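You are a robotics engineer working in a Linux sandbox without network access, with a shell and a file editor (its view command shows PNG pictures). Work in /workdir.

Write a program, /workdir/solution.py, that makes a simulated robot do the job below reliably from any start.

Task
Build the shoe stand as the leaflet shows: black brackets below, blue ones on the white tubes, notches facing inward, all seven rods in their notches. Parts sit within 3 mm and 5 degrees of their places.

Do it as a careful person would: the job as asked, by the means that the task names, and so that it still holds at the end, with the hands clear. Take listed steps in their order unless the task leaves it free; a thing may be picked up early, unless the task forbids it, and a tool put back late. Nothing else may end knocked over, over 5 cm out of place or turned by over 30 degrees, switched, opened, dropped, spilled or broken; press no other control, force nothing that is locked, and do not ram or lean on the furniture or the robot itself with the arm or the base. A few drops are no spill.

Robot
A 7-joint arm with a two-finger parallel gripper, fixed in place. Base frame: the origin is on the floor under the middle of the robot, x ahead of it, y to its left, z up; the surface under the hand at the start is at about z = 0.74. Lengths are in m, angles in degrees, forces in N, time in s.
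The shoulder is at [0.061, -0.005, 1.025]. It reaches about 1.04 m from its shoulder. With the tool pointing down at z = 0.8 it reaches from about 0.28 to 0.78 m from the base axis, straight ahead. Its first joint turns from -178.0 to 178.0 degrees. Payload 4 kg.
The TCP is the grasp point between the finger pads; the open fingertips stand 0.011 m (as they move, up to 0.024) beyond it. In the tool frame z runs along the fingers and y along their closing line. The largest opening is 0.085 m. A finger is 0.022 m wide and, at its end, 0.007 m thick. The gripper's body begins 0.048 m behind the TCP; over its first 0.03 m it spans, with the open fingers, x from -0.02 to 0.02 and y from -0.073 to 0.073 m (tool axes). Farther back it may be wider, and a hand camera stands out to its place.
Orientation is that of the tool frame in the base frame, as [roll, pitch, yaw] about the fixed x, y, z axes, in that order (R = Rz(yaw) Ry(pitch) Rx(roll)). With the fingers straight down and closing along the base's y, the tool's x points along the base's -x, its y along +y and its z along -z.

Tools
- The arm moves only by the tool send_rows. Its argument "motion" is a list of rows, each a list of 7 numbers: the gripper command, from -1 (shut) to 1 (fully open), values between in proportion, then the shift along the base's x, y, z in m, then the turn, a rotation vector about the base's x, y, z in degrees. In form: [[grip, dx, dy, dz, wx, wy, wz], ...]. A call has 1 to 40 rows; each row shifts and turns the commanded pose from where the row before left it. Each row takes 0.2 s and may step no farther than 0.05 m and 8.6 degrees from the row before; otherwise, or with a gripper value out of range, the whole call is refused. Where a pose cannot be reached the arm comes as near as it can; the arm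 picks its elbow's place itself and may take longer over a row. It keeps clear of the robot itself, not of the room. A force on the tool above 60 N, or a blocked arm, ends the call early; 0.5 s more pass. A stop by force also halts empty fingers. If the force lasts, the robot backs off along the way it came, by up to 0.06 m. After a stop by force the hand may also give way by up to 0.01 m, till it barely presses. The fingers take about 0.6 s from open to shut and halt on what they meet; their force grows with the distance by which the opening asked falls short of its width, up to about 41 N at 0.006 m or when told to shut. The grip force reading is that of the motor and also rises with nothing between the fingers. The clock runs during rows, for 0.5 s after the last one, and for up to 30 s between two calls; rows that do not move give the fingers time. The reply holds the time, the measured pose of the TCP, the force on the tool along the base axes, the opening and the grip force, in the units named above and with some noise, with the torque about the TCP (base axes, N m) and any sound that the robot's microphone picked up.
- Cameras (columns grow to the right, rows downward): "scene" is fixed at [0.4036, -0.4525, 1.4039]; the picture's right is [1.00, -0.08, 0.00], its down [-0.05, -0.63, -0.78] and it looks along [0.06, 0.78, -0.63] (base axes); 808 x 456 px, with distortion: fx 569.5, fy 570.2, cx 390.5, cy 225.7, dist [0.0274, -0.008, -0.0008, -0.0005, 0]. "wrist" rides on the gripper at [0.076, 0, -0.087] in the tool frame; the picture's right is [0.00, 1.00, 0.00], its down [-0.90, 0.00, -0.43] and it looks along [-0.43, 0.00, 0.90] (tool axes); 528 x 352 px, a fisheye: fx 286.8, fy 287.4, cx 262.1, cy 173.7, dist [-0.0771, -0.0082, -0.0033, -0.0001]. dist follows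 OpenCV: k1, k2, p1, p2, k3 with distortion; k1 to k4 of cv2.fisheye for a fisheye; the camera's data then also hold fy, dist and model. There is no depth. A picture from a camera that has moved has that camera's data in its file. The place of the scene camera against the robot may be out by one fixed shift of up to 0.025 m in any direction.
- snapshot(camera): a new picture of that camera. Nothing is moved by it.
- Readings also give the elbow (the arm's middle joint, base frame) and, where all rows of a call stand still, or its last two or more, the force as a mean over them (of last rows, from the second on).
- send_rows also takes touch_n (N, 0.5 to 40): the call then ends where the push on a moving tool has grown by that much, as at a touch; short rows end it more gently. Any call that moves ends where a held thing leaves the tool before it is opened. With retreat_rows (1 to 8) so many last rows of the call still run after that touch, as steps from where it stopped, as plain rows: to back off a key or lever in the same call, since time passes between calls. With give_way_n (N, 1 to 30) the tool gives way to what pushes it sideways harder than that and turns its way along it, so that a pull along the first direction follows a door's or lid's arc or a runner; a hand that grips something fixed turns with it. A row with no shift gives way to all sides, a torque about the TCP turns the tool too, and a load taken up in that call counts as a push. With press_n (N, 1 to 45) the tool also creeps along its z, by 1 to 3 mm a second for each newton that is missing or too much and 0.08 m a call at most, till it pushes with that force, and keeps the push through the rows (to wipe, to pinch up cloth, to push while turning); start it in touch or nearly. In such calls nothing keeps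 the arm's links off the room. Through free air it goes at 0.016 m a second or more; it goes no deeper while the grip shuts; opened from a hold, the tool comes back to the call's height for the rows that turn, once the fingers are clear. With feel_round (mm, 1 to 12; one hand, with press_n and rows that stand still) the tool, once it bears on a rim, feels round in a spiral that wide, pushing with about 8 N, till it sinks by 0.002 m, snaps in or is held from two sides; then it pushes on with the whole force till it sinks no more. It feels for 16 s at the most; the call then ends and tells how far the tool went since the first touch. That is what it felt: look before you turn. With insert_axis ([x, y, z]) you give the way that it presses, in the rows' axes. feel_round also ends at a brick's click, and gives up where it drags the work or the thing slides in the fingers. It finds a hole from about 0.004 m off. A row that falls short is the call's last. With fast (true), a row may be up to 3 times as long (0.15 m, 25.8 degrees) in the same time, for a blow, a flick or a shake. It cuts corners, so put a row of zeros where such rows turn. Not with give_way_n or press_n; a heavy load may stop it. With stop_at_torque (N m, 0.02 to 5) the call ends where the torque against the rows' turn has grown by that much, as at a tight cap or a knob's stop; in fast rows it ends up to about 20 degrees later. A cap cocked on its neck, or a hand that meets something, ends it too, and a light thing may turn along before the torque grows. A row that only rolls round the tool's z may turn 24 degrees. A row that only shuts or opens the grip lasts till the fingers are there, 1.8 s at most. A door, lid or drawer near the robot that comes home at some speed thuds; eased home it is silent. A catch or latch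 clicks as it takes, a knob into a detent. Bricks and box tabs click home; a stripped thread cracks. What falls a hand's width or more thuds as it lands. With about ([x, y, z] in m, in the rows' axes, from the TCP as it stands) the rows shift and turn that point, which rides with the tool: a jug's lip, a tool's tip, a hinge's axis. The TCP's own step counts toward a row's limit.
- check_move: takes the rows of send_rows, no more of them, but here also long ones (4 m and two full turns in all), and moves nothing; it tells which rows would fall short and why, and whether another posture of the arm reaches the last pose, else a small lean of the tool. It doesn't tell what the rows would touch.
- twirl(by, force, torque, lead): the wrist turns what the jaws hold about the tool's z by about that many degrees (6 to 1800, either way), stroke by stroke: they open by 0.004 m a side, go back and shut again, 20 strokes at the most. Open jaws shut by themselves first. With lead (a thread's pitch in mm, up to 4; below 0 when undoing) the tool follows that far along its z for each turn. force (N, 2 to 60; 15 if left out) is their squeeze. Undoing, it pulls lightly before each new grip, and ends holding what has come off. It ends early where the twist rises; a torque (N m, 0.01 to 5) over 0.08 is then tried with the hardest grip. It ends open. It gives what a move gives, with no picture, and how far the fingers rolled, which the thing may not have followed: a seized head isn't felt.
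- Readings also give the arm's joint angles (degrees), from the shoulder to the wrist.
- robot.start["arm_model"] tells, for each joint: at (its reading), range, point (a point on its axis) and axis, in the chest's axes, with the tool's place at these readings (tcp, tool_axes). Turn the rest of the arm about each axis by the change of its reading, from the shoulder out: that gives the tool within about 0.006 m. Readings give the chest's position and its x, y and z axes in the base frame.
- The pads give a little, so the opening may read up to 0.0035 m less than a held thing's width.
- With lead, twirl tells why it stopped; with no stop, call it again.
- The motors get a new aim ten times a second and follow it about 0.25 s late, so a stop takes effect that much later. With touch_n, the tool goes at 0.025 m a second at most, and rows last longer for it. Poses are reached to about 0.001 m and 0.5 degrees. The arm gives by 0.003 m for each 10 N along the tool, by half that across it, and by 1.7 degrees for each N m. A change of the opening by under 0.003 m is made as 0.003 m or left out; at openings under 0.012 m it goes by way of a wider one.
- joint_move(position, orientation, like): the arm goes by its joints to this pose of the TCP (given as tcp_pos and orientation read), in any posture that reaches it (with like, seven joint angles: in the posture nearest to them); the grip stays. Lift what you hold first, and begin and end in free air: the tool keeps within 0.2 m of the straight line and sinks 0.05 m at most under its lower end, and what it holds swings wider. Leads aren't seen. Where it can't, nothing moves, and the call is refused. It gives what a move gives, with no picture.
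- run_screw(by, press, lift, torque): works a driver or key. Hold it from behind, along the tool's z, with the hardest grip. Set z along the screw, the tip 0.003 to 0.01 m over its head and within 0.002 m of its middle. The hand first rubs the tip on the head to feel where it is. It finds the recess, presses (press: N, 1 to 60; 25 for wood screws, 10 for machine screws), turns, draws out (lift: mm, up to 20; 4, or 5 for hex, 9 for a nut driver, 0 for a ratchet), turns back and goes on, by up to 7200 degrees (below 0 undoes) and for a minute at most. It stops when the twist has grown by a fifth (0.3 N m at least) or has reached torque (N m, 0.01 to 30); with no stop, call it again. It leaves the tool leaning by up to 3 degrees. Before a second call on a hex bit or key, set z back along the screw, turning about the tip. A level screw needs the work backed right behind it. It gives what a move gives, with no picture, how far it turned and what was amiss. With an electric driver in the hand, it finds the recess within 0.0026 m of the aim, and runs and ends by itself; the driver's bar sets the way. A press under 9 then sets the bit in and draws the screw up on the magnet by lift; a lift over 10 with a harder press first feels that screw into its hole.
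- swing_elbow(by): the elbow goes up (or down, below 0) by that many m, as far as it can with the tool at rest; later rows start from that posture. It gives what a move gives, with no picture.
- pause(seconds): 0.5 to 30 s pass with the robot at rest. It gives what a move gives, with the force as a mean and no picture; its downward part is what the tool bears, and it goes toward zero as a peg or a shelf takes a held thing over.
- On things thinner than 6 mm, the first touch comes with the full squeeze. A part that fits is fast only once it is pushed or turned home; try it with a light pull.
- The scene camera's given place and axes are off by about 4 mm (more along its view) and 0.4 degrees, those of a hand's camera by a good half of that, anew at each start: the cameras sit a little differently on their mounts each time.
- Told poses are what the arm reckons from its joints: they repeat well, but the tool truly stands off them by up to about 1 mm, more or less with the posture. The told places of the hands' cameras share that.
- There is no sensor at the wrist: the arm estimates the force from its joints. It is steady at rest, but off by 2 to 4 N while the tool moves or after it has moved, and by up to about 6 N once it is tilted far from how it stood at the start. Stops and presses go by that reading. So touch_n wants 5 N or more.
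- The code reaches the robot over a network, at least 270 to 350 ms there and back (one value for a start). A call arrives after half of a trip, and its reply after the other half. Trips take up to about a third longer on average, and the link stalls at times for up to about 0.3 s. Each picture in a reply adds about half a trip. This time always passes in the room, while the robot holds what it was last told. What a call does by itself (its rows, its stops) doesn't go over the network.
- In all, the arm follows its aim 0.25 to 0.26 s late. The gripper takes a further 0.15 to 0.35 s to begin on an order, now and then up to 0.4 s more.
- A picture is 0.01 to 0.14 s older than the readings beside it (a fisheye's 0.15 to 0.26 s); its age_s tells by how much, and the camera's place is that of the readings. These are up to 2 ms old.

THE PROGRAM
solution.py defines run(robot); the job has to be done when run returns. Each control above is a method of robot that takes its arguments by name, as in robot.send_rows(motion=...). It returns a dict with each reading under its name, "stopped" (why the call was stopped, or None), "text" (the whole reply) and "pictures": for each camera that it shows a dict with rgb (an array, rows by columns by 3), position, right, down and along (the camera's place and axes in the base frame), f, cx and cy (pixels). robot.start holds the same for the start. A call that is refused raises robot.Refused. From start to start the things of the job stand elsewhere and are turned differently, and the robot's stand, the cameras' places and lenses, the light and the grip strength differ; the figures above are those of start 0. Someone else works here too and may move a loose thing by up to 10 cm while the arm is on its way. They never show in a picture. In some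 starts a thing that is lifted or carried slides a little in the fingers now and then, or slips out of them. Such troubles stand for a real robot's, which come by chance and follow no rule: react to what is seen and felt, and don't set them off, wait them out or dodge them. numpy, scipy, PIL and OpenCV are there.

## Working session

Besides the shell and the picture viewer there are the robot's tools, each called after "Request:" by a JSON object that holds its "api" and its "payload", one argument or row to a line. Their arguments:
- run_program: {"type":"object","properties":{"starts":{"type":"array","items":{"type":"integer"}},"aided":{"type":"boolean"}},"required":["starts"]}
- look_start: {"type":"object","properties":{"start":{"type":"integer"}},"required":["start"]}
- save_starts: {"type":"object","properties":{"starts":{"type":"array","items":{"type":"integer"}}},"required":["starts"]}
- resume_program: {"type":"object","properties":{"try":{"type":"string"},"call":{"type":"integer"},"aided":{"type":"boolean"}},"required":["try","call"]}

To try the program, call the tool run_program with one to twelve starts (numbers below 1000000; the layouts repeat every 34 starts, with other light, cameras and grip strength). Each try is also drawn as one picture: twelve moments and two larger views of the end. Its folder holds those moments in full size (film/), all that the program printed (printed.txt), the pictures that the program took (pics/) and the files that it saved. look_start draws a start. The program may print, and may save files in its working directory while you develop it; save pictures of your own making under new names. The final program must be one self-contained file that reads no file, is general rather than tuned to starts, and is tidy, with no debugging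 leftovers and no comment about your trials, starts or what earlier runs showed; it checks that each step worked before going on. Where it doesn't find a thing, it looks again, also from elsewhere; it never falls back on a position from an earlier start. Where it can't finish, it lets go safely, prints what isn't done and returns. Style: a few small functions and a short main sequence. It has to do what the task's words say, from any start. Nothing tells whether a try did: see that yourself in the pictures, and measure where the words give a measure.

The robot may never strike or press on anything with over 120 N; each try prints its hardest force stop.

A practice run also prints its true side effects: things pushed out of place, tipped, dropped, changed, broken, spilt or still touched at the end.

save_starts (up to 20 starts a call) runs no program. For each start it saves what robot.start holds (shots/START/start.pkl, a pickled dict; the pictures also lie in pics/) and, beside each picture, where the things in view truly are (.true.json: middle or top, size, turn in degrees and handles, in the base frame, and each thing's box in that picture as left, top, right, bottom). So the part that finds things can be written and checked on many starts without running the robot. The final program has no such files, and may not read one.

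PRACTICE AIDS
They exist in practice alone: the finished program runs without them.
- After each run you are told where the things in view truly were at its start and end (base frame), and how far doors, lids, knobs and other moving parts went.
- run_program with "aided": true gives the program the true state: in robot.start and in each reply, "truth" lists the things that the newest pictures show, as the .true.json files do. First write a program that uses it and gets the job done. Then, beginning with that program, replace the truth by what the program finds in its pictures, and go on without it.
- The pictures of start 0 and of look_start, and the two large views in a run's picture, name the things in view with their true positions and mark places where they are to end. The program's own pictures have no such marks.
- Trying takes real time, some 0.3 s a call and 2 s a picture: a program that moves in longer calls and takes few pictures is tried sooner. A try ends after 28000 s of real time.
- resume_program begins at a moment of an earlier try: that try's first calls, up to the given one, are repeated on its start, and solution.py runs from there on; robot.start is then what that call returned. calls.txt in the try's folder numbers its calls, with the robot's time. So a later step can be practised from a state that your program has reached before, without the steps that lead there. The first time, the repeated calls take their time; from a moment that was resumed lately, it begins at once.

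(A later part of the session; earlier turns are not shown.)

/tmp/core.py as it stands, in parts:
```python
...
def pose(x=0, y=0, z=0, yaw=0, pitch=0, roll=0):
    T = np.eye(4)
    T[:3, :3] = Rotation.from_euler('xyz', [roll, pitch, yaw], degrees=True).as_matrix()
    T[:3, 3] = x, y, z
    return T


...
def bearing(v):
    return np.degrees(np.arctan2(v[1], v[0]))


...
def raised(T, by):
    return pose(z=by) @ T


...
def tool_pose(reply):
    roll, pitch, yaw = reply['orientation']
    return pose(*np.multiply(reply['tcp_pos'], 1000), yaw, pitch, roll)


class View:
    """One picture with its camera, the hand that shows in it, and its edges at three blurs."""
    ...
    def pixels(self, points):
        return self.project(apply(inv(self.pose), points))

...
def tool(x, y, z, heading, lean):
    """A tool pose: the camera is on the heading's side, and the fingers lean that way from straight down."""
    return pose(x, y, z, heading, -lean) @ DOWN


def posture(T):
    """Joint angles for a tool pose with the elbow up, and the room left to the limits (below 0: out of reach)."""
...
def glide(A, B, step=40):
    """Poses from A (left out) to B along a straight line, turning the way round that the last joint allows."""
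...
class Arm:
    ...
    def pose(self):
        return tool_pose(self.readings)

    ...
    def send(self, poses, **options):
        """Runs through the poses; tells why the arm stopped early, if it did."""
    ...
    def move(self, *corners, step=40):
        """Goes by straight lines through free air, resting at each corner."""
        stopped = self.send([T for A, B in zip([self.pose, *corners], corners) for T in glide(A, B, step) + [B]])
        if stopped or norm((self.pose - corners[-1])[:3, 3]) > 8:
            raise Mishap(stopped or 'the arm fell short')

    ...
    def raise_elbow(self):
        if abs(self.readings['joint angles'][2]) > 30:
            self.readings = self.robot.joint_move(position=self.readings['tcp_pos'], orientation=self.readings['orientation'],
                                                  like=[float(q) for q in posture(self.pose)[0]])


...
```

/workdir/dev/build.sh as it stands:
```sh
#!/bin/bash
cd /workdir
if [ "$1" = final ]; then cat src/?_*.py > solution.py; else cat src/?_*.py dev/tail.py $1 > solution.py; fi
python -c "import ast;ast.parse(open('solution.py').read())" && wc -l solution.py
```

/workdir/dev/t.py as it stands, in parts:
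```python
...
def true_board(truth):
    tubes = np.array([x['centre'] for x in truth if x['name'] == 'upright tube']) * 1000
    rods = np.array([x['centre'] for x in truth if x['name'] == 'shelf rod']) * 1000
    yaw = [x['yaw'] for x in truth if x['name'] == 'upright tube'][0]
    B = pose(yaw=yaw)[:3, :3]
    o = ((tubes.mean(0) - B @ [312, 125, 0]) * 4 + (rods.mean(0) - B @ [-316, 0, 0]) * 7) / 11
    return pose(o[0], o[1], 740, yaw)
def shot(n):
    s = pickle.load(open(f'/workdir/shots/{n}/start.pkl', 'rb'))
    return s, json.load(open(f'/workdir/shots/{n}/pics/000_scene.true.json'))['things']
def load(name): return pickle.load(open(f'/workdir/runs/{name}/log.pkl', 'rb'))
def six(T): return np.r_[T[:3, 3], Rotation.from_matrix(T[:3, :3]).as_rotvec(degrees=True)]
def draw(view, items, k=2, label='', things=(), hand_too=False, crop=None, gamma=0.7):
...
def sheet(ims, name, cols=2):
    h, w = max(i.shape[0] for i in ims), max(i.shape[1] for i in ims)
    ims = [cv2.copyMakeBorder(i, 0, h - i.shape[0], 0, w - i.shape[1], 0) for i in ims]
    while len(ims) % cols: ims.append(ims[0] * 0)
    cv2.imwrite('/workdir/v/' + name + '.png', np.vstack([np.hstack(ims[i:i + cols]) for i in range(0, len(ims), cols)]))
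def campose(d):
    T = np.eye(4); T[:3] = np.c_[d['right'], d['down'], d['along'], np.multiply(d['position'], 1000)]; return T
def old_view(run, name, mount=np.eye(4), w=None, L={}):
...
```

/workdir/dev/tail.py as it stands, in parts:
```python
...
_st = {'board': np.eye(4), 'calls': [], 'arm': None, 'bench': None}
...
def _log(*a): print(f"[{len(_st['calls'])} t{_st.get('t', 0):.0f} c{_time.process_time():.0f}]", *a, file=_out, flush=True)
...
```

Request:
{"api": "run_program", "payload": {
  "starts": [1,6,12],
  "aided": true
}}

```text
start 1: the program ran to its end; ended at 47 s after 22 calls; force stops 0; side effects: none; picture: runs/008_start1/film.png
truly, at the start (base frame, m): lower bracket middle [0.395, -0.203, 0.774], turned -90.0 degrees; lower bracket middle [0.395, -0.259, 0.774], turned 90.0 degrees; shelf rod middle [0.44, 0.245, 0.762], turned 0.0 degrees; shelf rod middle [0.44, 0.277, 0.762], turned 0.0 degrees; shelf rod middle [0.44, 0.309, 0.762], turned 0.0 degrees; upright tube middle [0.565, -0.203, 0.821], turned -90.0 degrees; upright tube middle [0.565, -0.259, 0.821], turned -90.0 degrees; upright tube middle [0.565, -0.315, 0.821], turned -90.0 degrees; upright tube middle [0.565, -0.371, 0.821], turned -90.0 degrees; upper bracket middle [0.395, -0.315, 0.774], turned -90.0 degrees; upper bracket middle [0.376, -0.418, 0.774], turned 82.0 degrees; shelf rod middle [0.44, 0.341, 0.762], turned 0.0 degrees; shelf rod middle [0.44, 0.373, 0.762], turned 0.0 degrees; shelf rod middle [0.44, 0.405, 0.762], turned 0.0 degrees; shelf rod middle [0.44, 0.437, 0.762], turned 0.0 degrees; base pan middle [0.475, 0.025, 0.76], turned -90.0 degrees
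truly, at the end (base frame, m): lower bracket middle [0.395, -0.203, 0.774], turned -90.0 degrees; lower bracket middle [0.395, -0.259, 0.774], turned 90.0 degrees; shelf rod middle [0.44, 0.245, 0.762], turned 0.0 degrees; shelf rod middle [0.44, 0.277, 0.762], turned 0.0 degrees; shelf rod middle [0.44, 0.309, 0.762], turned 0.0 degrees; upright tube middle [0.565, -0.203, 0.821], turned -90.0 degrees; upright tube middle [0.565, -0.259, 0.821], turned -90.0 degrees; upright tube middle [0.565, -0.315, 0.821], turned -90.0 degrees; upright tube middle [0.565, -0.371, 0.821], turned -90.0 degrees; upper bracket middle [0.395, -0.315, 0.774], turned -90.0 degrees; upper bracket middle [0.376, -0.418, 0.774], turned 82.0 degrees; shelf rod middle [0.44, 0.341, 0.762], turned 0.0 degrees; shelf rod middle [0.44, 0.373, 0.762], turned 0.0 degrees; shelf rod middle [0.44, 0.405, 0.762], turned 0.0 degrees; shelf rod middle [0.44, 0.437, 0.762], turned 0.0 degrees; shoe stand kit board middle [0.44, 0.025, 0.755], turned -90.0 degrees
        ~~~~~~~~~~~~~~~~~~~~~^^^^^^^^^^^^^^^^^^^^^^^^^^^^^^^^^^^^^^^^^^^^^^^^^^^^^^^^^^^^^^^^^^^^^^^^^^^^^
                                          like=[float(q) for q in posture(self.pose)[0]])
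                                          ^^^^^^^^^^^^^^^^^^^^^^^^^^^^^^^^^^^^^^^^^^^^^^^
  File "solution.py", line 828, in call
    r = getattr(s._r, name)(**kw)
    return self._answer()
           ~~~~~~~~~~~~^^
Refused: it found no way there; nothing moved

start 6: the program ran to its end; ended at 2384 s after 710 calls; force stops 0; side effects: none; picture: runs/008_start6/film.png
truly, at the start (base frame, m): lower bracket middle [0.342, 0.24, 0.774], turned -144.0 degrees; lower bracket middle [0.498, 0.202, 0.774], turned 135.0 degrees; shelf rod middle [0.173, 0.59, 0.762], turned 45.0 degrees; shelf rod middle [0.151, 0.613, 0.762], turned 45.0 degrees; shelf rod middle [0.128, 0.636, 0.762], turned 45.0 degrees; upright tube middle [0.578, 0.362, 0.821], turned -45.0 degrees; upright tube middle [0.618, 0.322, 0.821], turned -45.0 degrees; upright tube middle [0.658, 0.283, 0.821], turned -45.0 degrees; upright tube middle [0.697, 0.243, 0.821], turned -45.0 degrees; upper bracket middle [0.537, 0.163, 0.774], turned -45.0 degrees; upper bracket middle [0.628, 0.126, 0.771], turned -14.0 degrees; shelf rod middle [0.105, 0.658, 0.762], turned 45.0 degrees; shelf rod middle [0.083, 0.681, 0.762], turned 45.0 degrees; shelf rod middle [0.06, 0.704, 0.762], turned 45.0 degrees; shelf rod middle [0.037, 0.726, 0.762], turned 45.0 degrees; shoe stand kit board middle [0.329, 0.435, 0.755], turned -45.0 degrees
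truly, at the end (base frame, m): lower bracket middle [0.342, 0.24, 0.774], turned -144.0 degrees; lower bracket middle [0.498, 0.202, 0.774], turned 135.0 degrees; shelf rod middle [0.173, 0.59, 0.762], turned 45.0 degrees; shelf rod middle [0.151, 0.613, 0.762], turned 45.0 degrees; shelf rod middle [0.128, 0.636, 0.762], turned 45.0 degrees; upright tube middle [0.578, 0.362, 0.821], turned -45.0 degrees; upright tube middle [0.618, 0.322, 0.821], turned -45.0 degrees; upright tube middle [0.658, 0.283, 0.821], turned -45.0 degrees; upright tube middle [0.697, 0.243, 0.821], turned -45.0 degrees; upper bracket middle [0.537, 0.163, 0.774], turned -45.0 degrees; upper bracket middle [0.628, 0.126, 0.771], turned -14.0 degrees; shelf rod middle [0.105, 0.658, 0.762], turned 45.0 degrees; shelf rod middle [0.083, 0.681, 0.762], turned 45.0 degrees; shelf rod middle [0.06, 0.704, 0.762], turned 45.0 degrees; shelf rod middle [0.037, 0.726, 0.762], turned 45.0 degrees
no black is within reach
no black is within reach
no black is within reach
no black is within reach
no black is within reach
no black is within reach
no black is within reach
no black is within reach
no black is within reach
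no black is within reach
no black is within reach
no black is within reach
no black is within reach
no black is within reach
no black is within reach
no black is within reach
no black is within reach
no black is within reach
no black is within reach
no black is within reach
no black is within reach
no black is within reach
no black is within reach
no black is within reach
no black is within reach
Not done: ['black', 'black', 'rod', 'rod', 'rod', 'tube', 'tube', 'tube', 'tube', 'blue', 'blue', 'rod', 'rod', 'rod', 'rod']

start 12: the program ran to its end; ended at 41 s after 17 calls; force stops 0; side effects: none; picture: runs/008_start12/film.png
truly, at the start (base frame, m): lower bracket middle [0.402, 0.209, 0.774], turned -39.0 degrees; lower bracket middle [0.462, 0.167, 0.774], turned 135.0 degrees; shelf rod middle [0.138, 0.555, 0.762], turned 45.0 degrees; shelf rod middle [0.115, 0.578, 0.762], turned 45.0 degrees; shelf rod middle [0.093, 0.6, 0.762], turned 45.0 degrees; upright tube middle [0.543, 0.327, 0.821], turned -45.0 degrees; upright tube middle [0.583, 0.287, 0.821], turned -45.0 degrees; upright tube middle [0.622, 0.247, 0.821], turned -45.0 degrees; upright tube middle [0.662, 0.208, 0.821], turned -45.0 degrees; upper bracket middle [0.502, 0.127, 0.774], turned -45.0 degrees; upper bracket middle [0.638, 0.075, 0.752], turned -45.0 degrees; shelf rod middle [0.07, 0.623, 0.762], turned 45.0 degrees; shelf rod middle [0.047, 0.646, 0.762], turned 45.0 degrees; shelf rod middle [0.025, 0.668, 0.762], turned 45.0 degrees; shelf rod middle [0.002, 0.691, 0.762], turned 45.0 degrees; shoe stand kit board middle [0.293, 0.4, 0.755], turned -45.0 degrees
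truly, at the end (base frame, m): lower bracket middle [0.402, 0.209, 0.774], turned -39.0 degrees; lower bracket middle [0.462, 0.167, 0.774], turned 135.0 degrees; shelf rod middle [0.138, 0.555, 0.762], turned 45.0 degrees; shelf rod middle [0.115, 0.578, 0.762], turned 45.0 degrees; shelf rod middle [0.093, 0.6, 0.762], turned 45.0 degrees; upright tube middle [0.543, 0.327, 0.821], turned -45.0 degrees; upright tube middle [0.583, 0.287, 0.821], turned -45.0 degrees; upright tube middle [0.622, 0.247, 0.821], turned -45.0 degrees; upright tube middle [0.662, 0.208, 0.821], turned -45.0 degrees; upper bracket middle [0.502, 0.127, 0.774], turned -45.0 degrees; upper bracket middle [0.638, 0.075, 0.752], turned -45.0 degrees; shelf rod middle [0.07, 0.623, 0.762], turned 45.0 degrees; shelf rod middle [0.047, 0.646, 0.762], turned 45.0 degrees; shelf rod middle [0.025, 0.668, 0.762], turned 45.0 degrees; shelf rod middle [0.002, 0.691, 0.762], turned 45.0 degrees; shoe stand kit board middle [0.293, 0.4, 0.755], turned -45.0 degrees
    survey(arm, bench)
    ~~~~~~^^^^^^^^^^^^
  File "solution.py", line 848, in g
    try: r = f(*a, **k)
             ~^^^^^^^^^
  File "solution.py", line 705, in survey
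    views += [look_from(arm, bench.board, x, y, 280) for x, y in spots]
              ~~~~~~~~~^^^^^^^^^^^^^^^^^^^^^^^^^^^^^
  File "solution.py", line 673, in look_from
    arm.move(goal)
    ~~~~~~~~^^^^^^
  File "solution.py", line 461, in move
    raise Mishap(stopped or 'the arm fell short')
<run_path>.Mishap: stopped in row 1: the arm was blocked (arm near the robot's body); the commanded pose is now the measured one
```

```bash
cd /workdir && ls runs/008_start1 && head -c 5500 runs/008_start6/log.txt | cut -c1-170; echo ......; grep -v fit runs/008_start1/log.txt | head -8 | cut -c1-200;  grep -v fit runs/008_start12/log.txt | head -8 | cut -c1-250
```

```text
calls.pkl
calls.txt
film
film.png
log.txt
pics
printed.txt
solution.py
[0 t0 c0] find_board 
[2 t1 c1]       fit board 1 v [342.7 432.8 754. ] rpy[  0.3  -0.4 -44.9] moved [12.7 -3.2 14.   0.3 -0.4  0.1] q 0.37 
[4 t8 c2]       fit board 1 v [329.  433.7 743.2] rpy[  0.   -0.  -45.3] moved [ 2.4 -0.9  3.2  0.  -0.  -0.3] q 0.46 
[6 t16 c2] joint_move [69.2, 41.1, 1.1, 67.4, 19.6, 81.1, -118.0]
[11 t29 c2] joint_move [44.5, 34.9, -0.7, 79.2, -23.3, 67.9, 98.8]
[12 t29 c4] find_board -> [329.1 434.2 740.8  -0.   -0.  -45.1] mount [-0.41, -1.44, 3.08, -0.07, 0.03, -0.17]
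[12 t29 c4] survey 
[26 t51 c4]       fit rod 6 v [-221.3   -0.1   20.9] ax[-90.2  89.8] moved [-1.1  1.3  0.1 -0.2  0.2 -0. ] q 0.44 
[26 t51 c5]       fit rod 6 v [-253.2    0.1   20.9] ax[-90.1  89.8] moved [-1.1  1.2 -0.1 -0.1  0.2  0. ] q 0.42 
[26 t51 c5]       fit rod 6 v [-285.8   -0.4   21.1] ax[-90.   90.4] moved [-0.9  1.8  0.4 -0.  -0.4 -0. ] q 0.43 
[26 t51 c5]       fit rod 6 v [-318.7    0.    21. ] ax[-90.1  90.4] moved [-1.   2.7 -0.  -0.1 -0.4  0. ] q 0.45 
[26 t51 c5]       fit rod 6 v [-350.3    0.    21.8] ax[-90.   89.8] moved [-0.2  2.3 -0.  -0.   0.2 -0. ] q 0.43 
[26 t51 c5]       fit rod 6 v [-382.9    0.    21.1] ax[-90.1  89.9] moved [-0.9  2.9 -0.  -0.1  0.1  0. ] q 0.45 
[26 t51 c5]       fit rod 6 v [-414.9    0.1   22.6] ax[-90.  90.] moved [ 0.6  2.9 -0.1  0.   0.  -0. ] q 0.47 
[26 t51 c6]       fit tube 6 v [228.3 124.9  80.3] ax[-179.     0.4] moved [ 0.3 -0.1 -0.7  0.  -0.4 -0. ] q 0.38 
[26 t51 c6]       fit tube 6 v [283.9 125.   80.4] ax[-81.2   0.2] moved [-0.1  0.  -0.6  0.2  0.   0. ] q 0.36 
[26 t51 c6]       fit tube 6 v [339.3 124.4  80.7] ax[15.7  0.2] moved [-0.7 -0.6 -0.3 -0.   0.2 -0. ] q 0.32 
[26 t51 c6]       fit tube 6 v [395.6 124.9  79.9] ax[12.6  0.1] moved [-0.4 -0.1 -1.1 -0.   0.1 -0. ] q 0.35 
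[26 t51 c6]       fit black 4 v [-554.3 -187.4   87.9] rpy[ 89.8 -18.  -90.7] moved [ 5.5 -9.8 -5.6  0.8  3.1 -1.7] q 0.17 
[26 t51 c7]       fit black 4 v [-549.5 -188.6   84.8] rpy[-93.4 -17.8 -90.5] moved [ 5.2 13.1 10.4 -2.3 -3.2  1.8] q 0.14 
[26 t51 c7]       fit black 4 v [-560.6 -180.8   97.4] rpy[70.6  0.3 -3. ] moved [-1.2  1.2  2.9  0.3  0.9  0. ] q 0.04 
[26 t51 c7]       fit black 4 v [-563.4 -190.3  102.8] rpy[-113.3   -0.8   -3.9] moved [ -3.3  -3.  -13.8  -3.6   0.3  -0.8] q 0.08 
[26 t51 c7]       fit black 4 v [-553.  -187.6   86.6] rpy[90.4 18.2 88.9] moved [ -5.1 -11.    6.8  -0.6   2.7   1.5] q 0.13 
[26 t51 c7]       fit black 4 v [-553.5 -187.4   86.8] rpy[-90.2  18.2  89. ] moved [-5.1 10.8 -6.3 -1.1 -2.7 -1.5] q 0.17 
[26 t51 c7]       fit black 4 v [-561.1 -191.3  102.4] rpy[112.9  -0.7 175.2] moved [  1.    2.3 -14.4   3.2  -0.6   1. ] q 0.08 
[26 t51 c7]       fit black 4 v [-562.4 -183.7  103.3] rpy[-69.7  -1.  177.3] moved [ 2.8 -5.7  7.7  0.6 -1.4 -0.5] q 0.05 
[26 t51 c8]       fit black 4 v [-558.5 -123.8   93.7] rpy[-88.2 -12.8 -86.6] moved [-2.2  6.   6.3  1.9 -0.5 -0.7] q -0.00 
[26 t51 c8]       fit black 4 v [-561.  -123.1   94.2] rpy[ 90.6 -12.4 -86.3] moved [-2.8 -5.4 -3.7  0.7  0.7  0.4] q -0.02 
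[26 t51 c8]       fit black 4 v [-566.7 -115.3   99.7] rpy[ -78.3   -1.2 -172.7] moved [ 1.5 -1.7 -9.6 -0.3 -4.5 -0.2] q 0.02 
[26 t51 c8]       fit black 4 v [-566.6 -116.1   99.3] rpy[ 102.    -0.2 -174.4] moved [ 1.4  1.1  8.9  0.   2.7 -0.4] q -0.00 
[26 t51 c8]       fit black 4 v [-560.1 -123.5   92.3] rpy[-91.6  12.1  92.3] moved [ 2.8  7.4 -4.7 -1.5  0.7  0.1] q -0.01 
[26 t51 c9]       fit black 4 v [-558.6 -121.1   93.7] rpy[88.2 11.2 93.5] moved [ 4.8 -5.5  6.3 -1.9  0.5  0.9] q -0.00 
[26 t51 c9]       fit black 4 v [-554.9 -121.6   93. ] rpy[-103.6   -2.4    2.7] moved [ 9.9  6.4  4.3 -1.5  0.8 -2.3] q 0.00 
[26 t51 c9]       fit black 4 v [-568.8 -113.8  100.1] rpy[77.8  1.4  1.7] moved [ -3.5   2.4 -11.1  -0.1  -1.   -1.6] q 0.01 
[26 t51 c9]       fit black 4 v [-561.  -180.1   84.4] rpy[ 89.3 -24.2  92. ] moved [ 8.1 -9.7  3.2 -1.4 -1.4  0.3] q 0.03 
[26 t51 c9]       fit black 4 v [-561.9 -185.3   87.8] rpy[-92.7 -23.3  94.1] moved [ 4.8  4.5 -2.  -2.5 -0.5  0.5] q 0.02 
[26 t51 c10]       fit black 4 v [-567.2 -180.9   90.6] rpy[  64.8   -0.9 -176.9] moved [ 3.1 -3.9 10.3 -1.3 -0.8  0.6] q 0.05 
[26 t51 c10]       fit black 4 v [-566.4 -184.5   91.6] rpy[-115.5   -1.  -177.3] moved [ 2.5  1.5 -7.4 -1.6  1.1 -0.6] q 0.05 
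[26 t51 c10]       fit black 4 v [-561.7 -184.4   86.6] rpy[ 91.8  22.8 -86.7] moved [-5.2 -6.  -2.2  1.8 -0.2  1.1] q 0.03 
[26 t51 c10]       fit black 4 v [-561.8 -178.9   85.3] rpy[-87.9  24.8 -85.5] moved [-9.7  9.4  2.5  1.7 -0.8  0.9] q 0.04 
[26 t51 c10]       fit black 4 v [-563.9 -177.4   81.4] rpy[115.3   0.4   3.7] moved [  0.4 -13.7  -9.6   1.4   0.   -0.4] q 0.04 
[26 t51 c10]       fit black 4 v [-565.8 -188.    89.5] rpy[-65.2   0.2   5.1] moved [-2.1  2.   3.3  0.9 -1.4  0.8] q 0.05 
[26 t51 c11]       fit black 4 v [-562.5  -62.2   86.7] rpy[ 90.3 -18.6  86.5] moved [-0.3 -8.9  1.2  0.1 -0.7 -1.5] q 0.01 
[26 t51 c11]       fit black 4 v [-561.6  -61.    87.7] rpy[-90.1 -19.6  87.4] moved [ 1.2  8.3 -2.1 -0.1 -0.1  0.5] q -0.01 
[26 t51 c11]       fit black 4 v [-567.  -58.  100.] rpy[ 68.8  -1.7 178.3] moved [ 3.5  2.3  8.  -1.1  0.4  2. ] q 0.01 
[26 t51 c11]       fit black 4 v [-564.8  -67.9   97.1] rpy[-109.6    0.7  174.5] moved [ 0.8 -2.9  2.2  0.5  2.3  1.6] q 0.02 
[26 t51 c11]       fit black 4 v [-561.7  -63.6   85.7] rpy[ 90.6  18.2 -92.6] moved [ 1.9 -9.3 -2.1  0.6  0.2  1.9] q -0.00 
[26 t51 c12]       fit black 4 v [-562.9  -61.3   86.3] rpy[-90.2  19.5 -
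......
[0 t0 c0] find_board 
[8 t22 c2] joint_move [3.5, 3.5, -1.3, 126.0, 3.6, 28.9, -7.3]
[11 t26 c4] find_board -> [440.1  24.5 740.5  -0.    0.  -90.1] mount [0.04, -1.44, 2.4, -0.13, 0.01, 0.04]
[11 t26 c4] survey 
[19 t44 c4] joint_move [6.9, -5.2, 1.2, 121.0, 3.8, 42.3, -8.1]
[21 t47 c4] Traceback (most recent call last):
  File "solution.py", line 864, in run
    try: _run(_Proxy(robot))
[0 t0 c0] find_board 
[6 t16 c2] joint_move [71.0, 35.5, 0.3, 78.1, 20.1, 77.6, -122.3]
[11 t29 c2] joint_move [44.4, 28.6, -0.9, 90.4, -24.1, 63.1, 100.9]
[12 t29 c4] find_board -> [293.3 399.5 739.9  -0.   -0.  -44.9] mount [0.37, -0.9, 0.45, 0.03, -0.12, -0.13]
[12 t29 c4] survey 
[17 t41 c4]    rows 6 [] [-341.5  -59.7  280.6] F [0.7, -1.6, 0.7] w 0.0852 stops so far: 1 stopped in row 1: the arm was blocked (arm near the robot's body); the commanded pose is now the measured one
[17 t41 c4] MISHAP in survey stopped in row 1: the arm was blocked (arm near the robot's body); the commanded pose is now the measured one
[17 t41 c4] Traceback (most recent call last):
```

```bash
cd /workdir/dev && cat >> t.py <<'EOF'
def calls(run): return pickle.load(open(f'/workdir/runs/{run}/calls.pkl', 'rb'))
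def run_views(run, mount=np.eye(4), upto=10**9):
    """{call number: (data, readings, truth)} of the wrist pictures"""
    start, cs = calls(run); last = start; out = {}
    for i, (name, kw, r) in enumerate(cs[:upto]):
        if name == 'snapshot':
            if 'wrist' in r['pictures']: out[i + 1] = (r['pictures']['wrist'], last, r.get('truth'))
        else: last = r
    return out
EOF
python - <<'EOF'
from t import *
for n in (1, 12):
    start, cs = calls(f'008_start{n}'); B = true_board(shot(n)[1])
    print(start['joint angles'])
    for name, kw, r in cs:
        if name != 'snapshot':
            T = tool_pose(r); q, room = posture(T)
            print(name, len(kw.get('motion', [])), (inv(B) @ T)[:3, 3], np.round(r['joint angles']), np.round(q), round(room, 2), r['elbow'])
EOF
```

```text
[-21.3, 22.5, -57.9, 87.1, 19.2, 80.9, 142.5]
send_rows 2 [-105.3    5.1  319.1] [-21.  22. -58.  87.  19.  81. 142.] [ 19.  14.   0.  88.   0.  78. 161.] 0.12 [0.2021, -0.0651, 1.4159]
send_rows 27 [ -3.5   5.2 301. ] [-25.  -2. -29. 114.   0.  46.  -4.] [  6.  -3.   0. 115.   3.  46.  -7.] 2.75 [0.0392, 0.003, 1.4449]
send_rows 17 [  0.8  30.8 214. ] [   5.   26.  -19.   98.   30.   71. -127.] [  19.   24.    0.   99.   23.   67. -120.] 1.5 [0.2389, 0.0109, 1.4052]
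send_rows 17 [  1.7   0.7 216.7] [-35.   6. -42. 125.  14.  30. -17.] [  5.   3.   0. 126.   4.  29.  -8.] 1.58 [0.089, -0.0289, 1.4441]
joint_move 0 [  1.7   1.2 217. ] [  4.   4.  -1. 126.   4.  29.  -7.] [  5.   3.   0. 126.   4.  29.  -7.] 1.59 [0.0861, -0.004, 1.4451]
send_rows 17 [ -0.4  29.8 215.3] [-24.  23. -16. 101. -18.  62. 108.] [-13.  22.   0. 101. -24.  64. 114.] 1.69 [0.207, -0.073, 1.413]
send_rows 3 [  0.7  29.2 279.8] [-25.  19. -16.  94. -17.  72. 105.] [-13.  18.   0.  95. -22.  74. 110.] 1.84 [0.1788, -0.0611, 1.4241]
send_rows 1 [  0.6  29.2 279.5] [-25.  19. -16.  94. -17.  72. 105.] [-13.  18.   0.  94. -22.  74. 110.] 1.84 [0.1788, -0.0611, 1.4241]
send_rows 17 [-341.2  -58.8  281.1] [ 70.  18.  13.  94.  17.  58. -66.] [ 61.  18.   0.  94.  22.  59. -71.] 3.15 [0.109, 0.1208, 1.4249]
send_rows 6 [-168.9 -129.6  280.8] [ 69.  -7.  12. 122.  24.  54. -69.] [ 55.  -7.   0. 122.  22.  54. -67.] 2.26 [0.047, -0.049, 1.4431]
send_rows 7 [  0.6 -19.3 280.5] [ 60. -10.  48. 122.  17.  44. -22.] [  6.  -5.   0. 121.   4.  42.  -8.] 2.39 [0.033, -0.0619, 1.44]
joint_move 0 [  0.7 -19.4 280.5] [  7.  -5.   1. 121.   4.  42.  -8.] [  6.  -5.   0. 121.   4.  42.  -8.] 2.37 [0.0231, -0.01, 1.444]
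send_rows 7 [ 170.2 -130.   280.3] [  0. -17.  35. 127.  -3.  49.  37.] [-47. -12.   0. 126. -20.  52.  58.] 1.79 [-0.0621, -0.007, 1.427]
[96.1, 25.1, -2.8, 86.2, 1.3, 68.8, 80.9]
send_rows 3 [-259.  -166.   300.7] [96. 23. -4. 79.  1. 78. 81.] [98. 23.  0. 79. -0. 78. 82.] 2.37 [0.0501, 0.1631, 1.413]
send_rows 21 [ -4.6   4.5 300.4] [ 82.   9.  21. 103.   4.  48. -20.] [ 65.   9.   0. 102.  10.  49. -25.] 2.91 [0.0749, 0.0641, 1.4401]
send_rows 17 [  1.1  28.5 214.6] [  94.   40.   42.   80.   -4.   74. -102.] [  71.   35.    0.   79.   20.   77. -123.] 1.41 [0.0459, 0.271, 1.3459]
joint_move 0 [  1.1  28.9 214.6] [  71.   36.    0.   78.   20.   78. -122.] [  71.   36.    0.   78.   20.   78. -123.] 1.41 [0.1449, 0.2299, 1.3671]
send_rows 17 [  1.1  -0.8 215.1] [ 45.  16. -23. 113.  25.  34. -40.] [ 64.  14.   0. 114.  13.  32. -29.] 1.8 [0.1418, 0.074, 1.431]
send_rows 17 [  1.4  28.8 214.6] [ 10.  43. -62.  89.  18.  61.  65.] [ 45.  29.   0.  91. -25.  63. 101.] 2.12 [0.34, 0.0432, 1.336]
joint_move 0 [  1.7  28.6 214.9] [ 44.  29.  -1.  90. -24.  63. 101.] [ 45.  29.   0.  90. -25.  63. 101.] 2.13 [0.208, 0.137, 1.3939]
send_rows 3 [  1.8  28.5 280.2] [ 44.  25.  -1.  83. -22.  73.  96.] [ 45.  25.   0.  83. -23.  73.  96.] 2.28 [0.1911, 0.1201, 1.406]
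send_rows 1 [  2.2  28.4 279.8] [ 44.  25.  -1.  83. -22.  73.  96.] [ 45.  25.   0.  83. -23.  73.  97.] 2.28 [0.1911, 0.1201, 1.406]
send_rows 17 [-342.1  -60.8  279.6] [ 99.  33.  -9.  70.  26.  68. -70.] [105.  33.   0.  71.  21.  67. -66.] 2.37 [0.029, 0.2281, 1.3771]
send_rows 6 [-341.6  -60.5  280.4] [ 99.  33.  -9.  70.  26.  68. -70.] [104.  33.   0.  71.  21.  67. -66.] 2.38 [0.0291, 0.2268, 1.3782]
```

```bash
cd /workdir && tail -8 runs/008_start12/calls.txt | cut -c1-220; ls runs/008_start12/film; cd dev; python - <<'EOF'
from t import *
start, cs = calls('008_start12')
for name, kw, r in cs[-3:]:
    if name != 'snapshot': print(np.round(kw['motion'], 3)[[0, -1]].tolist(), r['text'][:900].replace('\n', ' | '))
print(start['pictures']['scene']['position'] * 1000)
im = cv2.imread('/workdir/runs/008_start12/film.png'); print(im.shape)
fs = sorted(glob.glob('/workdir/runs/008_start12/film/*')); sheet([cv2.imread(f) for f in fs[-2:]], 'a')
EOF
```

```text
10 25.4 s send_rows
11 29.2 s joint_move
12 29.5 s snapshot
13 32.8 s send_rows
14 33.8 s send_rows
15 39.2 s send_rows
16 39.5 s snapshot
17 40.6 s send_rows
00_0s.png
01_2s.png
02_2s.png
03_8s.png
04_13s.png
05_13s.png
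06_21s.png
07_21s.png
08_29s.png
09_39s.png
10_39s.png
11_41s.png
[[1.0, -0.019, 0.011, 0.0, -1.392, -0.443, -5.479], [1.0, 0.0, 0.0, 0.0, 0.0, -0.0, 0.0]] time_s: 39.2 | tcp_pos: [0.0086, 0.5984, 1.0196] | orientation: [179.8, -22.1, 45.2] | ft_force: [0.3, -1.2, -0.4] | wrist_torque: [0.02, 0.0, 0.12] | width: 0.0852 | grasp_force: 0.0 | joint angles: [99.2, 33.3, -9.4, 70.2, 26.5, 68.1, -69.6] | elbow: [0.029, 0.2281, 1.3771] | joints allow a turn about the tool's z of: [0.0, -260.0] | chest position: [-0.0001, 0.0001, 1.0247] | chest axes: [[1.0, 0.0001, 0.0], [-0.0001, 1.0, 0.0], [0.0, 0.0, 1.0]]
[[1.0, 0.014, -0.034, 0.0, 0.011, 0.04, -0.006], [1.0, 0.0, 0.0, 0.0, 0.0, -0.0, -0.0]] time_s: 40.6 | tcp_pos: [0.0092, 0.5983, 1.0204] | orientation: [179.9, -22.1, 45.2] | ft_force: [0.7, -1.6, 0.7] | wrist_torque: [0.03, 0.11, 0.29] | width: 0.0852 | grasp_force: 0.0 | joint angles: [99.2, 33.2, -9.3, 70.3, 26.5, 68.1, -69.5] | elbow: [0.0291, 0.2268, 1.3782] | joints allow a turn about the tool's z of: [0.0, -260.0] | chest position: [-0.0001, 0.0001, 1.0247] | chest axes: [[1.0, 0.0, 0.0], [0.0, 1.0, 0.0], [0.0, 0.0, 1.0]] | stops so far: 1 | stopped in row 1: the arm was blocked (arm near the robot's body); the commanded pose is now the measured one
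[ 595.9 -314.6 1522.3]
(1000, 1280, 3)
```

View /workdir/v/a.png

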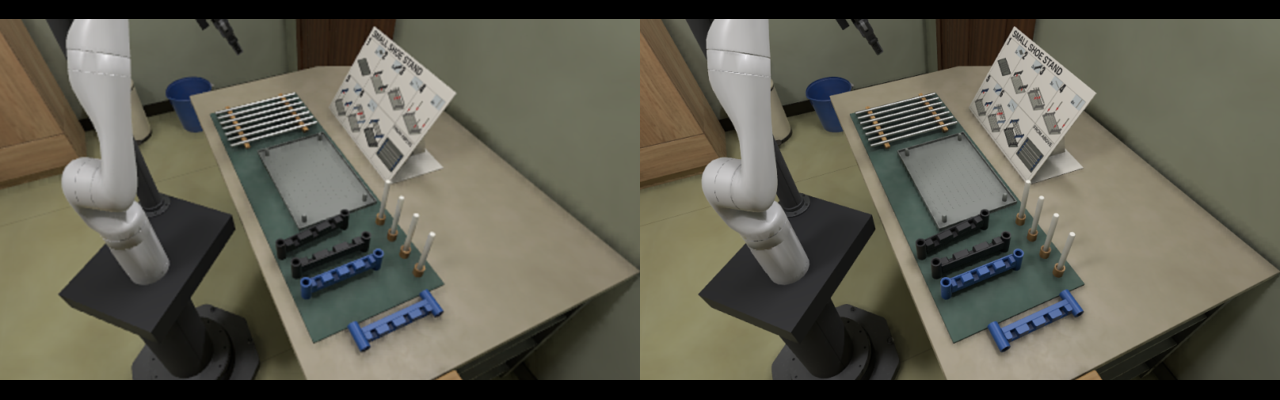

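```bash
cd /workdir/dev; python - <<'EOF'
from t import *
c = []
for n in range(34):
    s = shot(n)[0]; v = View(s['pictures']['scene'], s)
    c.append((n, v.pixels(np.array([[-60, 180, 900.], [-60, 180, 1200.]])).round().tolist(), (v.pose[:3, 3]).round().tolist()))
ok = [x for x in c if 20 < x[1][0][0] < 790]
ok.sort(key=lambda x: -x[1][1][1])
print([(x[0], x[2]) for x in ok[:12]])
ims = []
for n, *_ in ok[:6]:
    s = shot(n)[0]; v = View(s['pictures']['scene'], s); ims.append(draw(v, [], 0.8, str(n)))
sheet(ims, 'a', 3)
EOF
```

```text
[(27, [-180.0, 390.0, 1681.0]), (7, [-156.0, 474.0, 1630.0]), (15, [-197.0, 535.0, 1621.0]), (14, [-38.0, 637.0, 1486.0]), (28, [-575.0, 564.0, 1680.0]), (20, [-260.0, 570.0, 1654.0]), (18, [306.0, -211.0, 1586.0]), (13, [-969.0, 735.0, 1991.0]), (19, [451.0, -208.0, 1710.0]), (1, [168.0, 720.0, 1478.0]), (32, [-683.0, 678.0, 1647.0]), (4, [-472.0, 515.0, 1489.0])]
```

View /workdir/v/a.png

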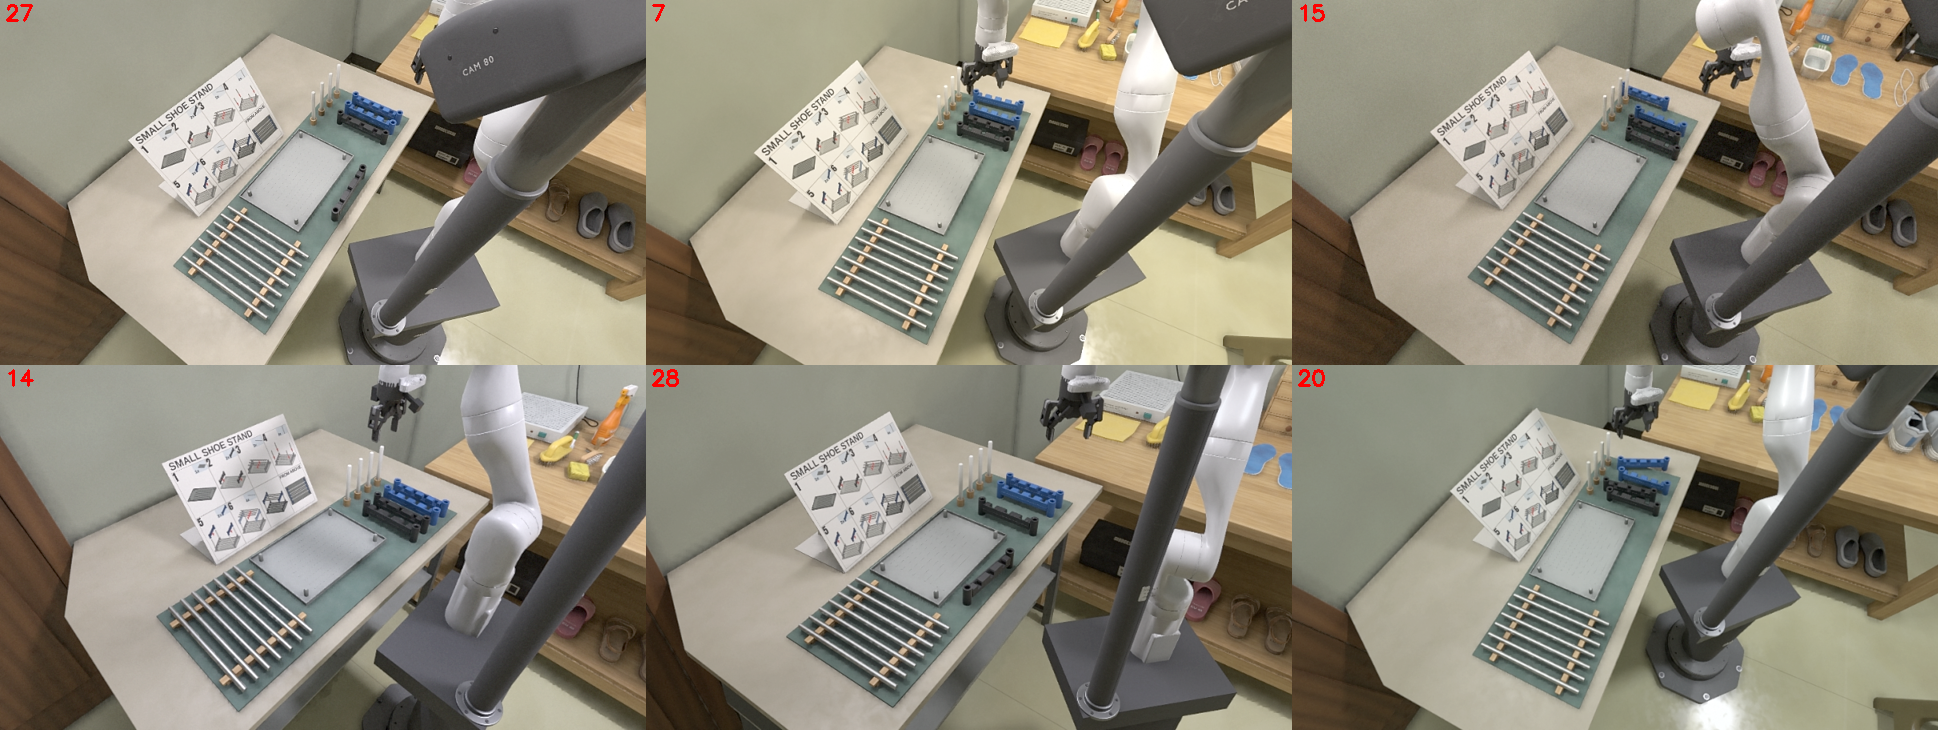

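```bash
cd /workdir/dev; python - <<'EOF'
from t import *
from scipy.optimize import least_squares
def tri(obs):
    V = {n: View(shot(n)[0]['pictures']['scene'], shot(n)[0]) for n in obs}
    r = least_squares(lambda p: np.hstack([V[n].pixels(p[None])[0] - np.array(u) / 0.8 for n, u in obs.items()]), [-50, 180, 900.], diff_step=1e-2); return r.x, r.fun
print('foot', tri({27: (388, 316), 7: (1045 - 646, 312), 15: (1722 - 1292, 310), 14: (478, 705 - 365), 28: (1102 - 646, 702 - 365), 20: (1710 - 1292, 630 - 365)}))
print('collar', tri({27: (520, 178), 7: (1228 - 646, 148), 15: (1912 - 1292, 108), 28: (1198 - 646, 402 - 365), 20: (1872 - 1292, 425 - 365)}))
for n in range(34):
    B = true_board(shot(n)[1]); 
    if abs(bearing(B[:, 0]) + 45) < 1:
        out = []
        for h, l in ((90, 20), (90, 0), (-90, -20)):
            T = B @ tool(-412, 0, 150, h, l); q, room = posture(T); out.append((np.round(q[:2]).tolist(), round(room, 1)))
        print(n, six(B)[:2].round(), out)
print(shot(12)[0]['text'][:100])
EOF
```

```text
foot (array([-55.9, 168.3, 740.3]), array([ -3.8,   8.5,   7.3, -10. ,   6.7,   1.9,   0.6,   1.3,  -7. ,   5.7,  -4.5, -12.1]))
collar (array([ -42.9,  150.6, 1395.6]), array([ -6.1,   5.3, -11. , -23.3,  32.6,   7.5,  -1.2,  15.8, -23.9,   0.4]))
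0 [435. 329.] [([89.0, 41.0], np.float64(2.7)), ([82.0, 51.0], np.float64(1.4)), ([89.0, 41.0], np.float64(1.4))]
2 [364. 400.] [([96.0, 51.0], np.float64(1.7)), ([89.0, 64.0], np.float64(0.2)), ([96.0, 51.0], np.float64(1.5))]
3 [435. 329.] [([89.0, 41.0], np.float64(2.7)), ([82.0, 51.0], np.float64(1.4)), ([89.0, 41.0], np.float64(1.4))]
4 [258. 435.] [([104.0, 60.0], np.float64(0.6)), ([97.0, 77.0], np.float64(-0.6)), ([104.0, 60.0], np.float64(0.6))]
5 [293. 470.] [([101.0, 66.0], np.float64(0.1)), ([94.0, 77.0], np.float64(-1.2)), ([101.0, 66.0], np.float64(0.1))]
6 [329. 435.] [([99.0, 57.0], np.float64(0.9)), ([92.0, 76.0], np.float64(-0.5)), ([99.0, 57.0], np.float64(0.9))]
7 [399. 294.] [([93.0, 37.0], np.float64(2.6)), ([85.0, 45.0], np.float64(2.2)), ([93.0, 37.0], np.float64(1.6))]
8 [399. 364.] [([93.0, 45.0], np.float64(2.4)), ([86.0, 56.0], np.float64(0.8)), ([93.0, 45.0], np.float64(1.4))]
9 [399. 364.] [([93.0, 45.0], np.float64(2.4)), ([86.0, 56.0], np.float64(0.8)), ([93.0, 45.0], np.float64(1.4))]
11 [364. 400.] [([96.0, 51.0], np.float64(1.7)), ([89.0, 64.0], np.float64(0.2)), ([96.0, 51.0], np.float64(1.5))]
12 [293. 400.] [([102.0, 52.0], np.float64(1.5)), ([95.0, 64.0], np.float64(0.1)), ([102.0, 52.0], np.float64(1.5))]
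13 [293. 400.] [([102.0, 52.0], np.float64(1.5)), ([95.0, 64.0], np.float64(0.1)), ([102.0, 52.0], np.float64(1.5))]
15 [399. 364.] [([93.0, 45.0], np.float64(2.4)), ([86.0, 56.0], np.float64(0.8)), ([93.0, 45.0], np.float64(1.4))]
16 [399. 364.] [([93.0, 45.0], np.float64(2.4)), ([86.0, 56.0], np.float64(0.8)), ([93.0, 45.0], np.float64(1.4))]
17 [435. 400.] [([89.0, 50.0], np.float64(1.7)), ([83.0, 65.0], np.float64(0.1)), ([89.0, 50.0], np.float64(1.2))]
18 [399. 435.] [([92.0, 56.0], np.float64(1.0)), ([86.0, 77.0], np.float64(-0.5)), ([92.0, 56.0], np.float64(1.0))]
19 [399. 435.] [([92.0, 56.0], np.float64(1.0)), ([86.0, 77.0], np.float64(-0.5)), ([92.0, 56.0], np.float64(1.0))]
20 [293. 400.] [([102.0, 52.0], np.float64(1.5)), ([95.0, 64.0], np.float64(0.1)), ([102.0, 52.0], np.float64(1.5))]
21 [364. 470.] [([95.0, 64.0], np.float64(0.3)), ([89.0, 77.0], np.float64(-1.2)), ([95.0, 64.0], np.float64(0.3))]
22 [364. 470.] [([95.0, 64.0], np.float64(0.3)), ([89.0, 77.0], np.float64(-1.2)), ([95.0, 64.0], np.float64(0.3))]
23 [258. 435.] [([104.0, 60.0], np.float64(0.6)), ([97.0, 77.0], np.float64(-0.6)), ([104.0, 60.0], np.float64(0.6))]
27 [399. 294.] [([93.0, 37.0], np.float64(2.6)), ([85.0, 45.0], np.float64(2.2)), ([93.0, 37.0], np.float64(1.6))]
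28 [435. 400.] [([89.0, 50.0], np.float64(1.7)), ([83.0, 65.0], np.float64(0.1)), ([89.0, 50.0], np.float64(1.2))]
29 [293. 400.] [([102.0, 52.0], np.float64(1.5)), ([95.0, 64.0], np.float64(0.1)), ([102.0, 52.0], np.float64(1.5))]
30 [399. 435.] [([92.0, 56.0], np.float64(1.0)), ([86.0, 77.0], np.float64(-0.5)), ([92.0, 56.0], np.float64(1.0))]
31 [329. 435.] [([99.0, 57.0], np.float64(0.9)), ([92.0, 76.0], np.float64(-0.5)), ([99.0, 57.0], np.float64(0.9))]
32 [329. 364.] [([100.0, 46.0], np.float64(2.3)), ([92.0, 56.0], np.float64(0.9)), ([100.0, 46.0], np.float64(1.7))]
33 [364. 470.] [([95.0, 64.0], np.float64(0.3)), ([89.0, 77.0], np.float64(-1.2)), ([95.0, 64.0], np.float64(0.3))]
time_s: 0.0
tcp_pos: [-0.0067, 0.4658, 0.9826]
orientation: [180.0, 0.0, -180.0]
ft_force: [0.0, 0.0
```

```bash
cd /workdir && cat > dev/exp1.py <<'EOF'
def _exp(robot):
    arm = Arm(robot); tr = robot.start['truth']
    tubes = np.array([x['centre'] for x in tr if x['name'] == 'upright tube']) * 1000
    yaw = [x['yaw'] for x in tr if x['name'] == 'upright tube'][0]
    B = pose(yaw=yaw); B[:3, 3] = tubes.mean(0) - B[:3, :3] @ [312, 125, 81]; _st['board'] = B
    def rows(poses): return np.array([[1, *(Q - P)[:3, 3] / 1000, *Rotation.from_matrix(Q[:3, :3] @ P[:3, :3].T).as_rotvec(degrees=True)] for P, Q in zip([arm.pose, *poses], poses)]).tolist()
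    def say(tag): r = arm.readings; _log(tag, (inv(B) @ arm.pose)[:3, 3], np.round(r['joint angles']), 'nom', np.round(posture(arm.pose)[0][:2]), np.multiply(r['elbow'], 1000).round())
    def go(*a):
        T = B @ tool(*a); ps = glide(arm.pose, T)
        c = robot.check_move(motion=rows(ps)); s = arm.send(ps + [T])
        say(f'{a} chk[{c["text"][:130]}]')
        if s:
            s2 = arm.send(glide(arm.pose, T) + [T]); say('  again')
            if s2:
                for by in (-0.02,):
                    arm.readings = robot.swing_elbow(by=by); say('  swung')
                    s2 = arm.send(glide(arm.pose, T) + [T]); say('  again')
    arm.move(raised(arm.pose, max(0, 1040 - arm.pose[2, 3])))
    go(0, 0, 300, 90, 22); arm.raise_elbow()
    for a in [(0, 30, 280, 180, 22), (-340, -60, 280, 90, 22), (-170, -130, 280, 90, 22), (0, 30, 330, 180, 20), (-412, 0, 300, 90, 20), (-412, 0, 155, 90, 20), (-412, 0, 70, 90, 20), (-412, 0, 255, 90, 20), (0, 0, 255, 180, 20),
              (-380, 0, 155, 90, 20), (-380, 0, 70, 90, 20), (-380, 0, 255, 90, 20), (0, 0, 255, 180, 20), (-316, 0, 330, 90, 20), (-316, 0, 70, 90, 20), (-316, 0, 255, 90, 20), (0, 0, 255, 180, 20)]:
        go(*a)
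_run = _exp
EOF
dev/build.sh dev/exp1.py
```

```text
890 solution.py
```

Request:
{"api": "run_program", "payload": {
  "starts": [4,12],
  "aided": true
}}

```text
start 4: the program ran to its end; ended at 72 s after 38 calls; force stops 0; side effects: none; picture: runs/009_start4/film.png
truly, at the start (base frame, m): lower bracket middle [0.387, 0.242, 0.774], turned -45.0 degrees; lower bracket middle [0.427, 0.202, 0.774], turned 135.0 degrees; shelf rod middle [0.103, 0.59, 0.762], turned 45.0 degrees; shelf rod middle [0.08, 0.613, 0.762], turned 45.0 degrees; shelf rod middle [0.057, 0.636, 0.762], turned 45.0 degrees; upright tube middle [0.508, 0.362, 0.821], turned -45.0 degrees; upright tube middle [0.547, 0.322, 0.821], turned -45.0 degrees; upright tube middle [0.587, 0.283, 0.821], turned -45.0 degrees; upright tube middle [0.626, 0.243, 0.821], turned -45.0 degrees; upper bracket middle [0.467, 0.163, 0.774], turned -45.0 degrees; upper bracket middle [0.521, 0.103, 0.774], turned -31.0 degrees; shelf rod middle [0.035, 0.658, 0.762], turned 45.0 degrees; shelf rod middle [0.012, 0.681, 0.762], turned 45.0 degrees; shelf rod middle [-0.011, 0.704, 0.762], turned 45.0 degrees; shelf rod middle [-0.033, 0.726, 0.762], turned 45.0 degrees
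truly, at the end (base frame, m): lower bracket middle [0.387, 0.242, 0.774], turned -45.0 degrees; lower bracket middle [0.427, 0.202, 0.774], turned 135.0 degrees; shelf rod middle [0.103, 0.59, 0.762], turned 45.0 degrees; shelf rod middle [0.08, 0.613, 0.762], turned 45.0 degrees; shelf rod middle [0.057, 0.636, 0.762], turned 45.0 degrees; upright tube middle [0.508, 0.362, 0.821], turned -45.0 degrees; upright tube middle [0.547, 0.322, 0.821], turned -45.0 degrees; upright tube middle [0.587, 0.283, 0.821], turned -45.0 degrees; upright tube middle [0.626, 0.243, 0.821], turned -45.0 degrees; upper bracket middle [0.467, 0.163, 0.774], turned -45.0 degrees; upper bracket middle [0.521, 0.103, 0.774], turned -31.0 degrees; shelf rod middle [0.035, 0.658, 0.762], turned 45.0 degrees; shelf rod middle [0.012, 0.681, 0.762], turned 45.0 degrees; shelf rod middle [-0.011, 0.704, 0.762], turned 45.0 degrees; shelf rod middle [-0.033, 0.726, 0.762], turned 45.0 degrees; base pan middle [0.283, 0.46, 0.76], turned -45.0 degrees

start 12: the program ran to its end; ended at 67 s after 38 calls; force stops 0; side effects: none; picture: runs/009_start12/film.png
truly, at the start (base frame, m): lower bracket middle [0.402, 0.209, 0.774], turned -39.0 degrees; lower bracket middle [0.462, 0.167, 0.774], turned 135.0 degrees; shelf rod middle [0.138, 0.555, 0.762], turned 45.0 degrees; shelf rod middle [0.115, 0.578, 0.762], turned 45.0 degrees; shelf rod middle [0.093, 0.6, 0.762], turned 45.0 degrees; upright tube middle [0.543, 0.327, 0.821], turned -45.0 degrees; upright tube middle [0.583, 0.287, 0.821], turned -45.0 degrees; upright tube middle [0.622, 0.247, 0.821], turned -45.0 degrees; upright tube middle [0.662, 0.208, 0.821], turned -45.0 degrees; upper bracket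 middle [0.502, 0.127, 0.774], turned -45.0 degrees; upper bracket middle [0.638, 0.075, 0.752], turned -45.0 degrees; shelf rod middle [0.07, 0.623, 0.762], turned 45.0 degrees; shelf rod middle [0.047, 0.646, 0.762], turned 45.0 degrees; shelf rod middle [0.025, 0.668, 0.762], turned 45.0 degrees; shelf rod middle [0.002, 0.691, 0.762], turned 45.0 degrees; shoe stand kit board middle [0.293, 0.4, 0.755], turned -45.0 degrees
truly, at the end (base frame, m): lower bracket middle [0.402, 0.209, 0.774], turned -39.0 degrees; lower bracket middle [0.462, 0.167, 0.774], turned 135.0 degrees; shelf rod middle [0.138, 0.555, 0.762], turned 45.0 degrees; shelf rod middle [0.115, 0.578, 0.762], turned 45.0 degrees; shelf rod middle [0.093, 0.6, 0.762], turned 45.0 degrees; upright tube middle [0.543, 0.327, 0.821], turned -45.0 degrees; upright tube middle [0.583, 0.287, 0.821], turned -45.0 degrees; upright tube middle [0.622, 0.247, 0.821], turned -45.0 degrees; upright tube middle [0.662, 0.208, 0.821], turned -45.0 degrees; upper bracket middle [0.502, 0.127, 0.774], turned -45.0 degrees; upper bracket middle [0.638, 0.075, 0.752], turned -45.0 degrees; shelf rod middle [0.07, 0.623, 0.762], turned 45.0 degrees; shelf rod middle [0.047, 0.646, 0.762], turned 45.0 degrees; shelf rod middle [0.025, 0.668, 0.762], turned 45.0 degrees; shelf rod middle [0.002, 0.691, 0.762], turned 45.0 degrees; base pan middle [0.318, 0.424, 0.76], turned -45.0 degrees
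```

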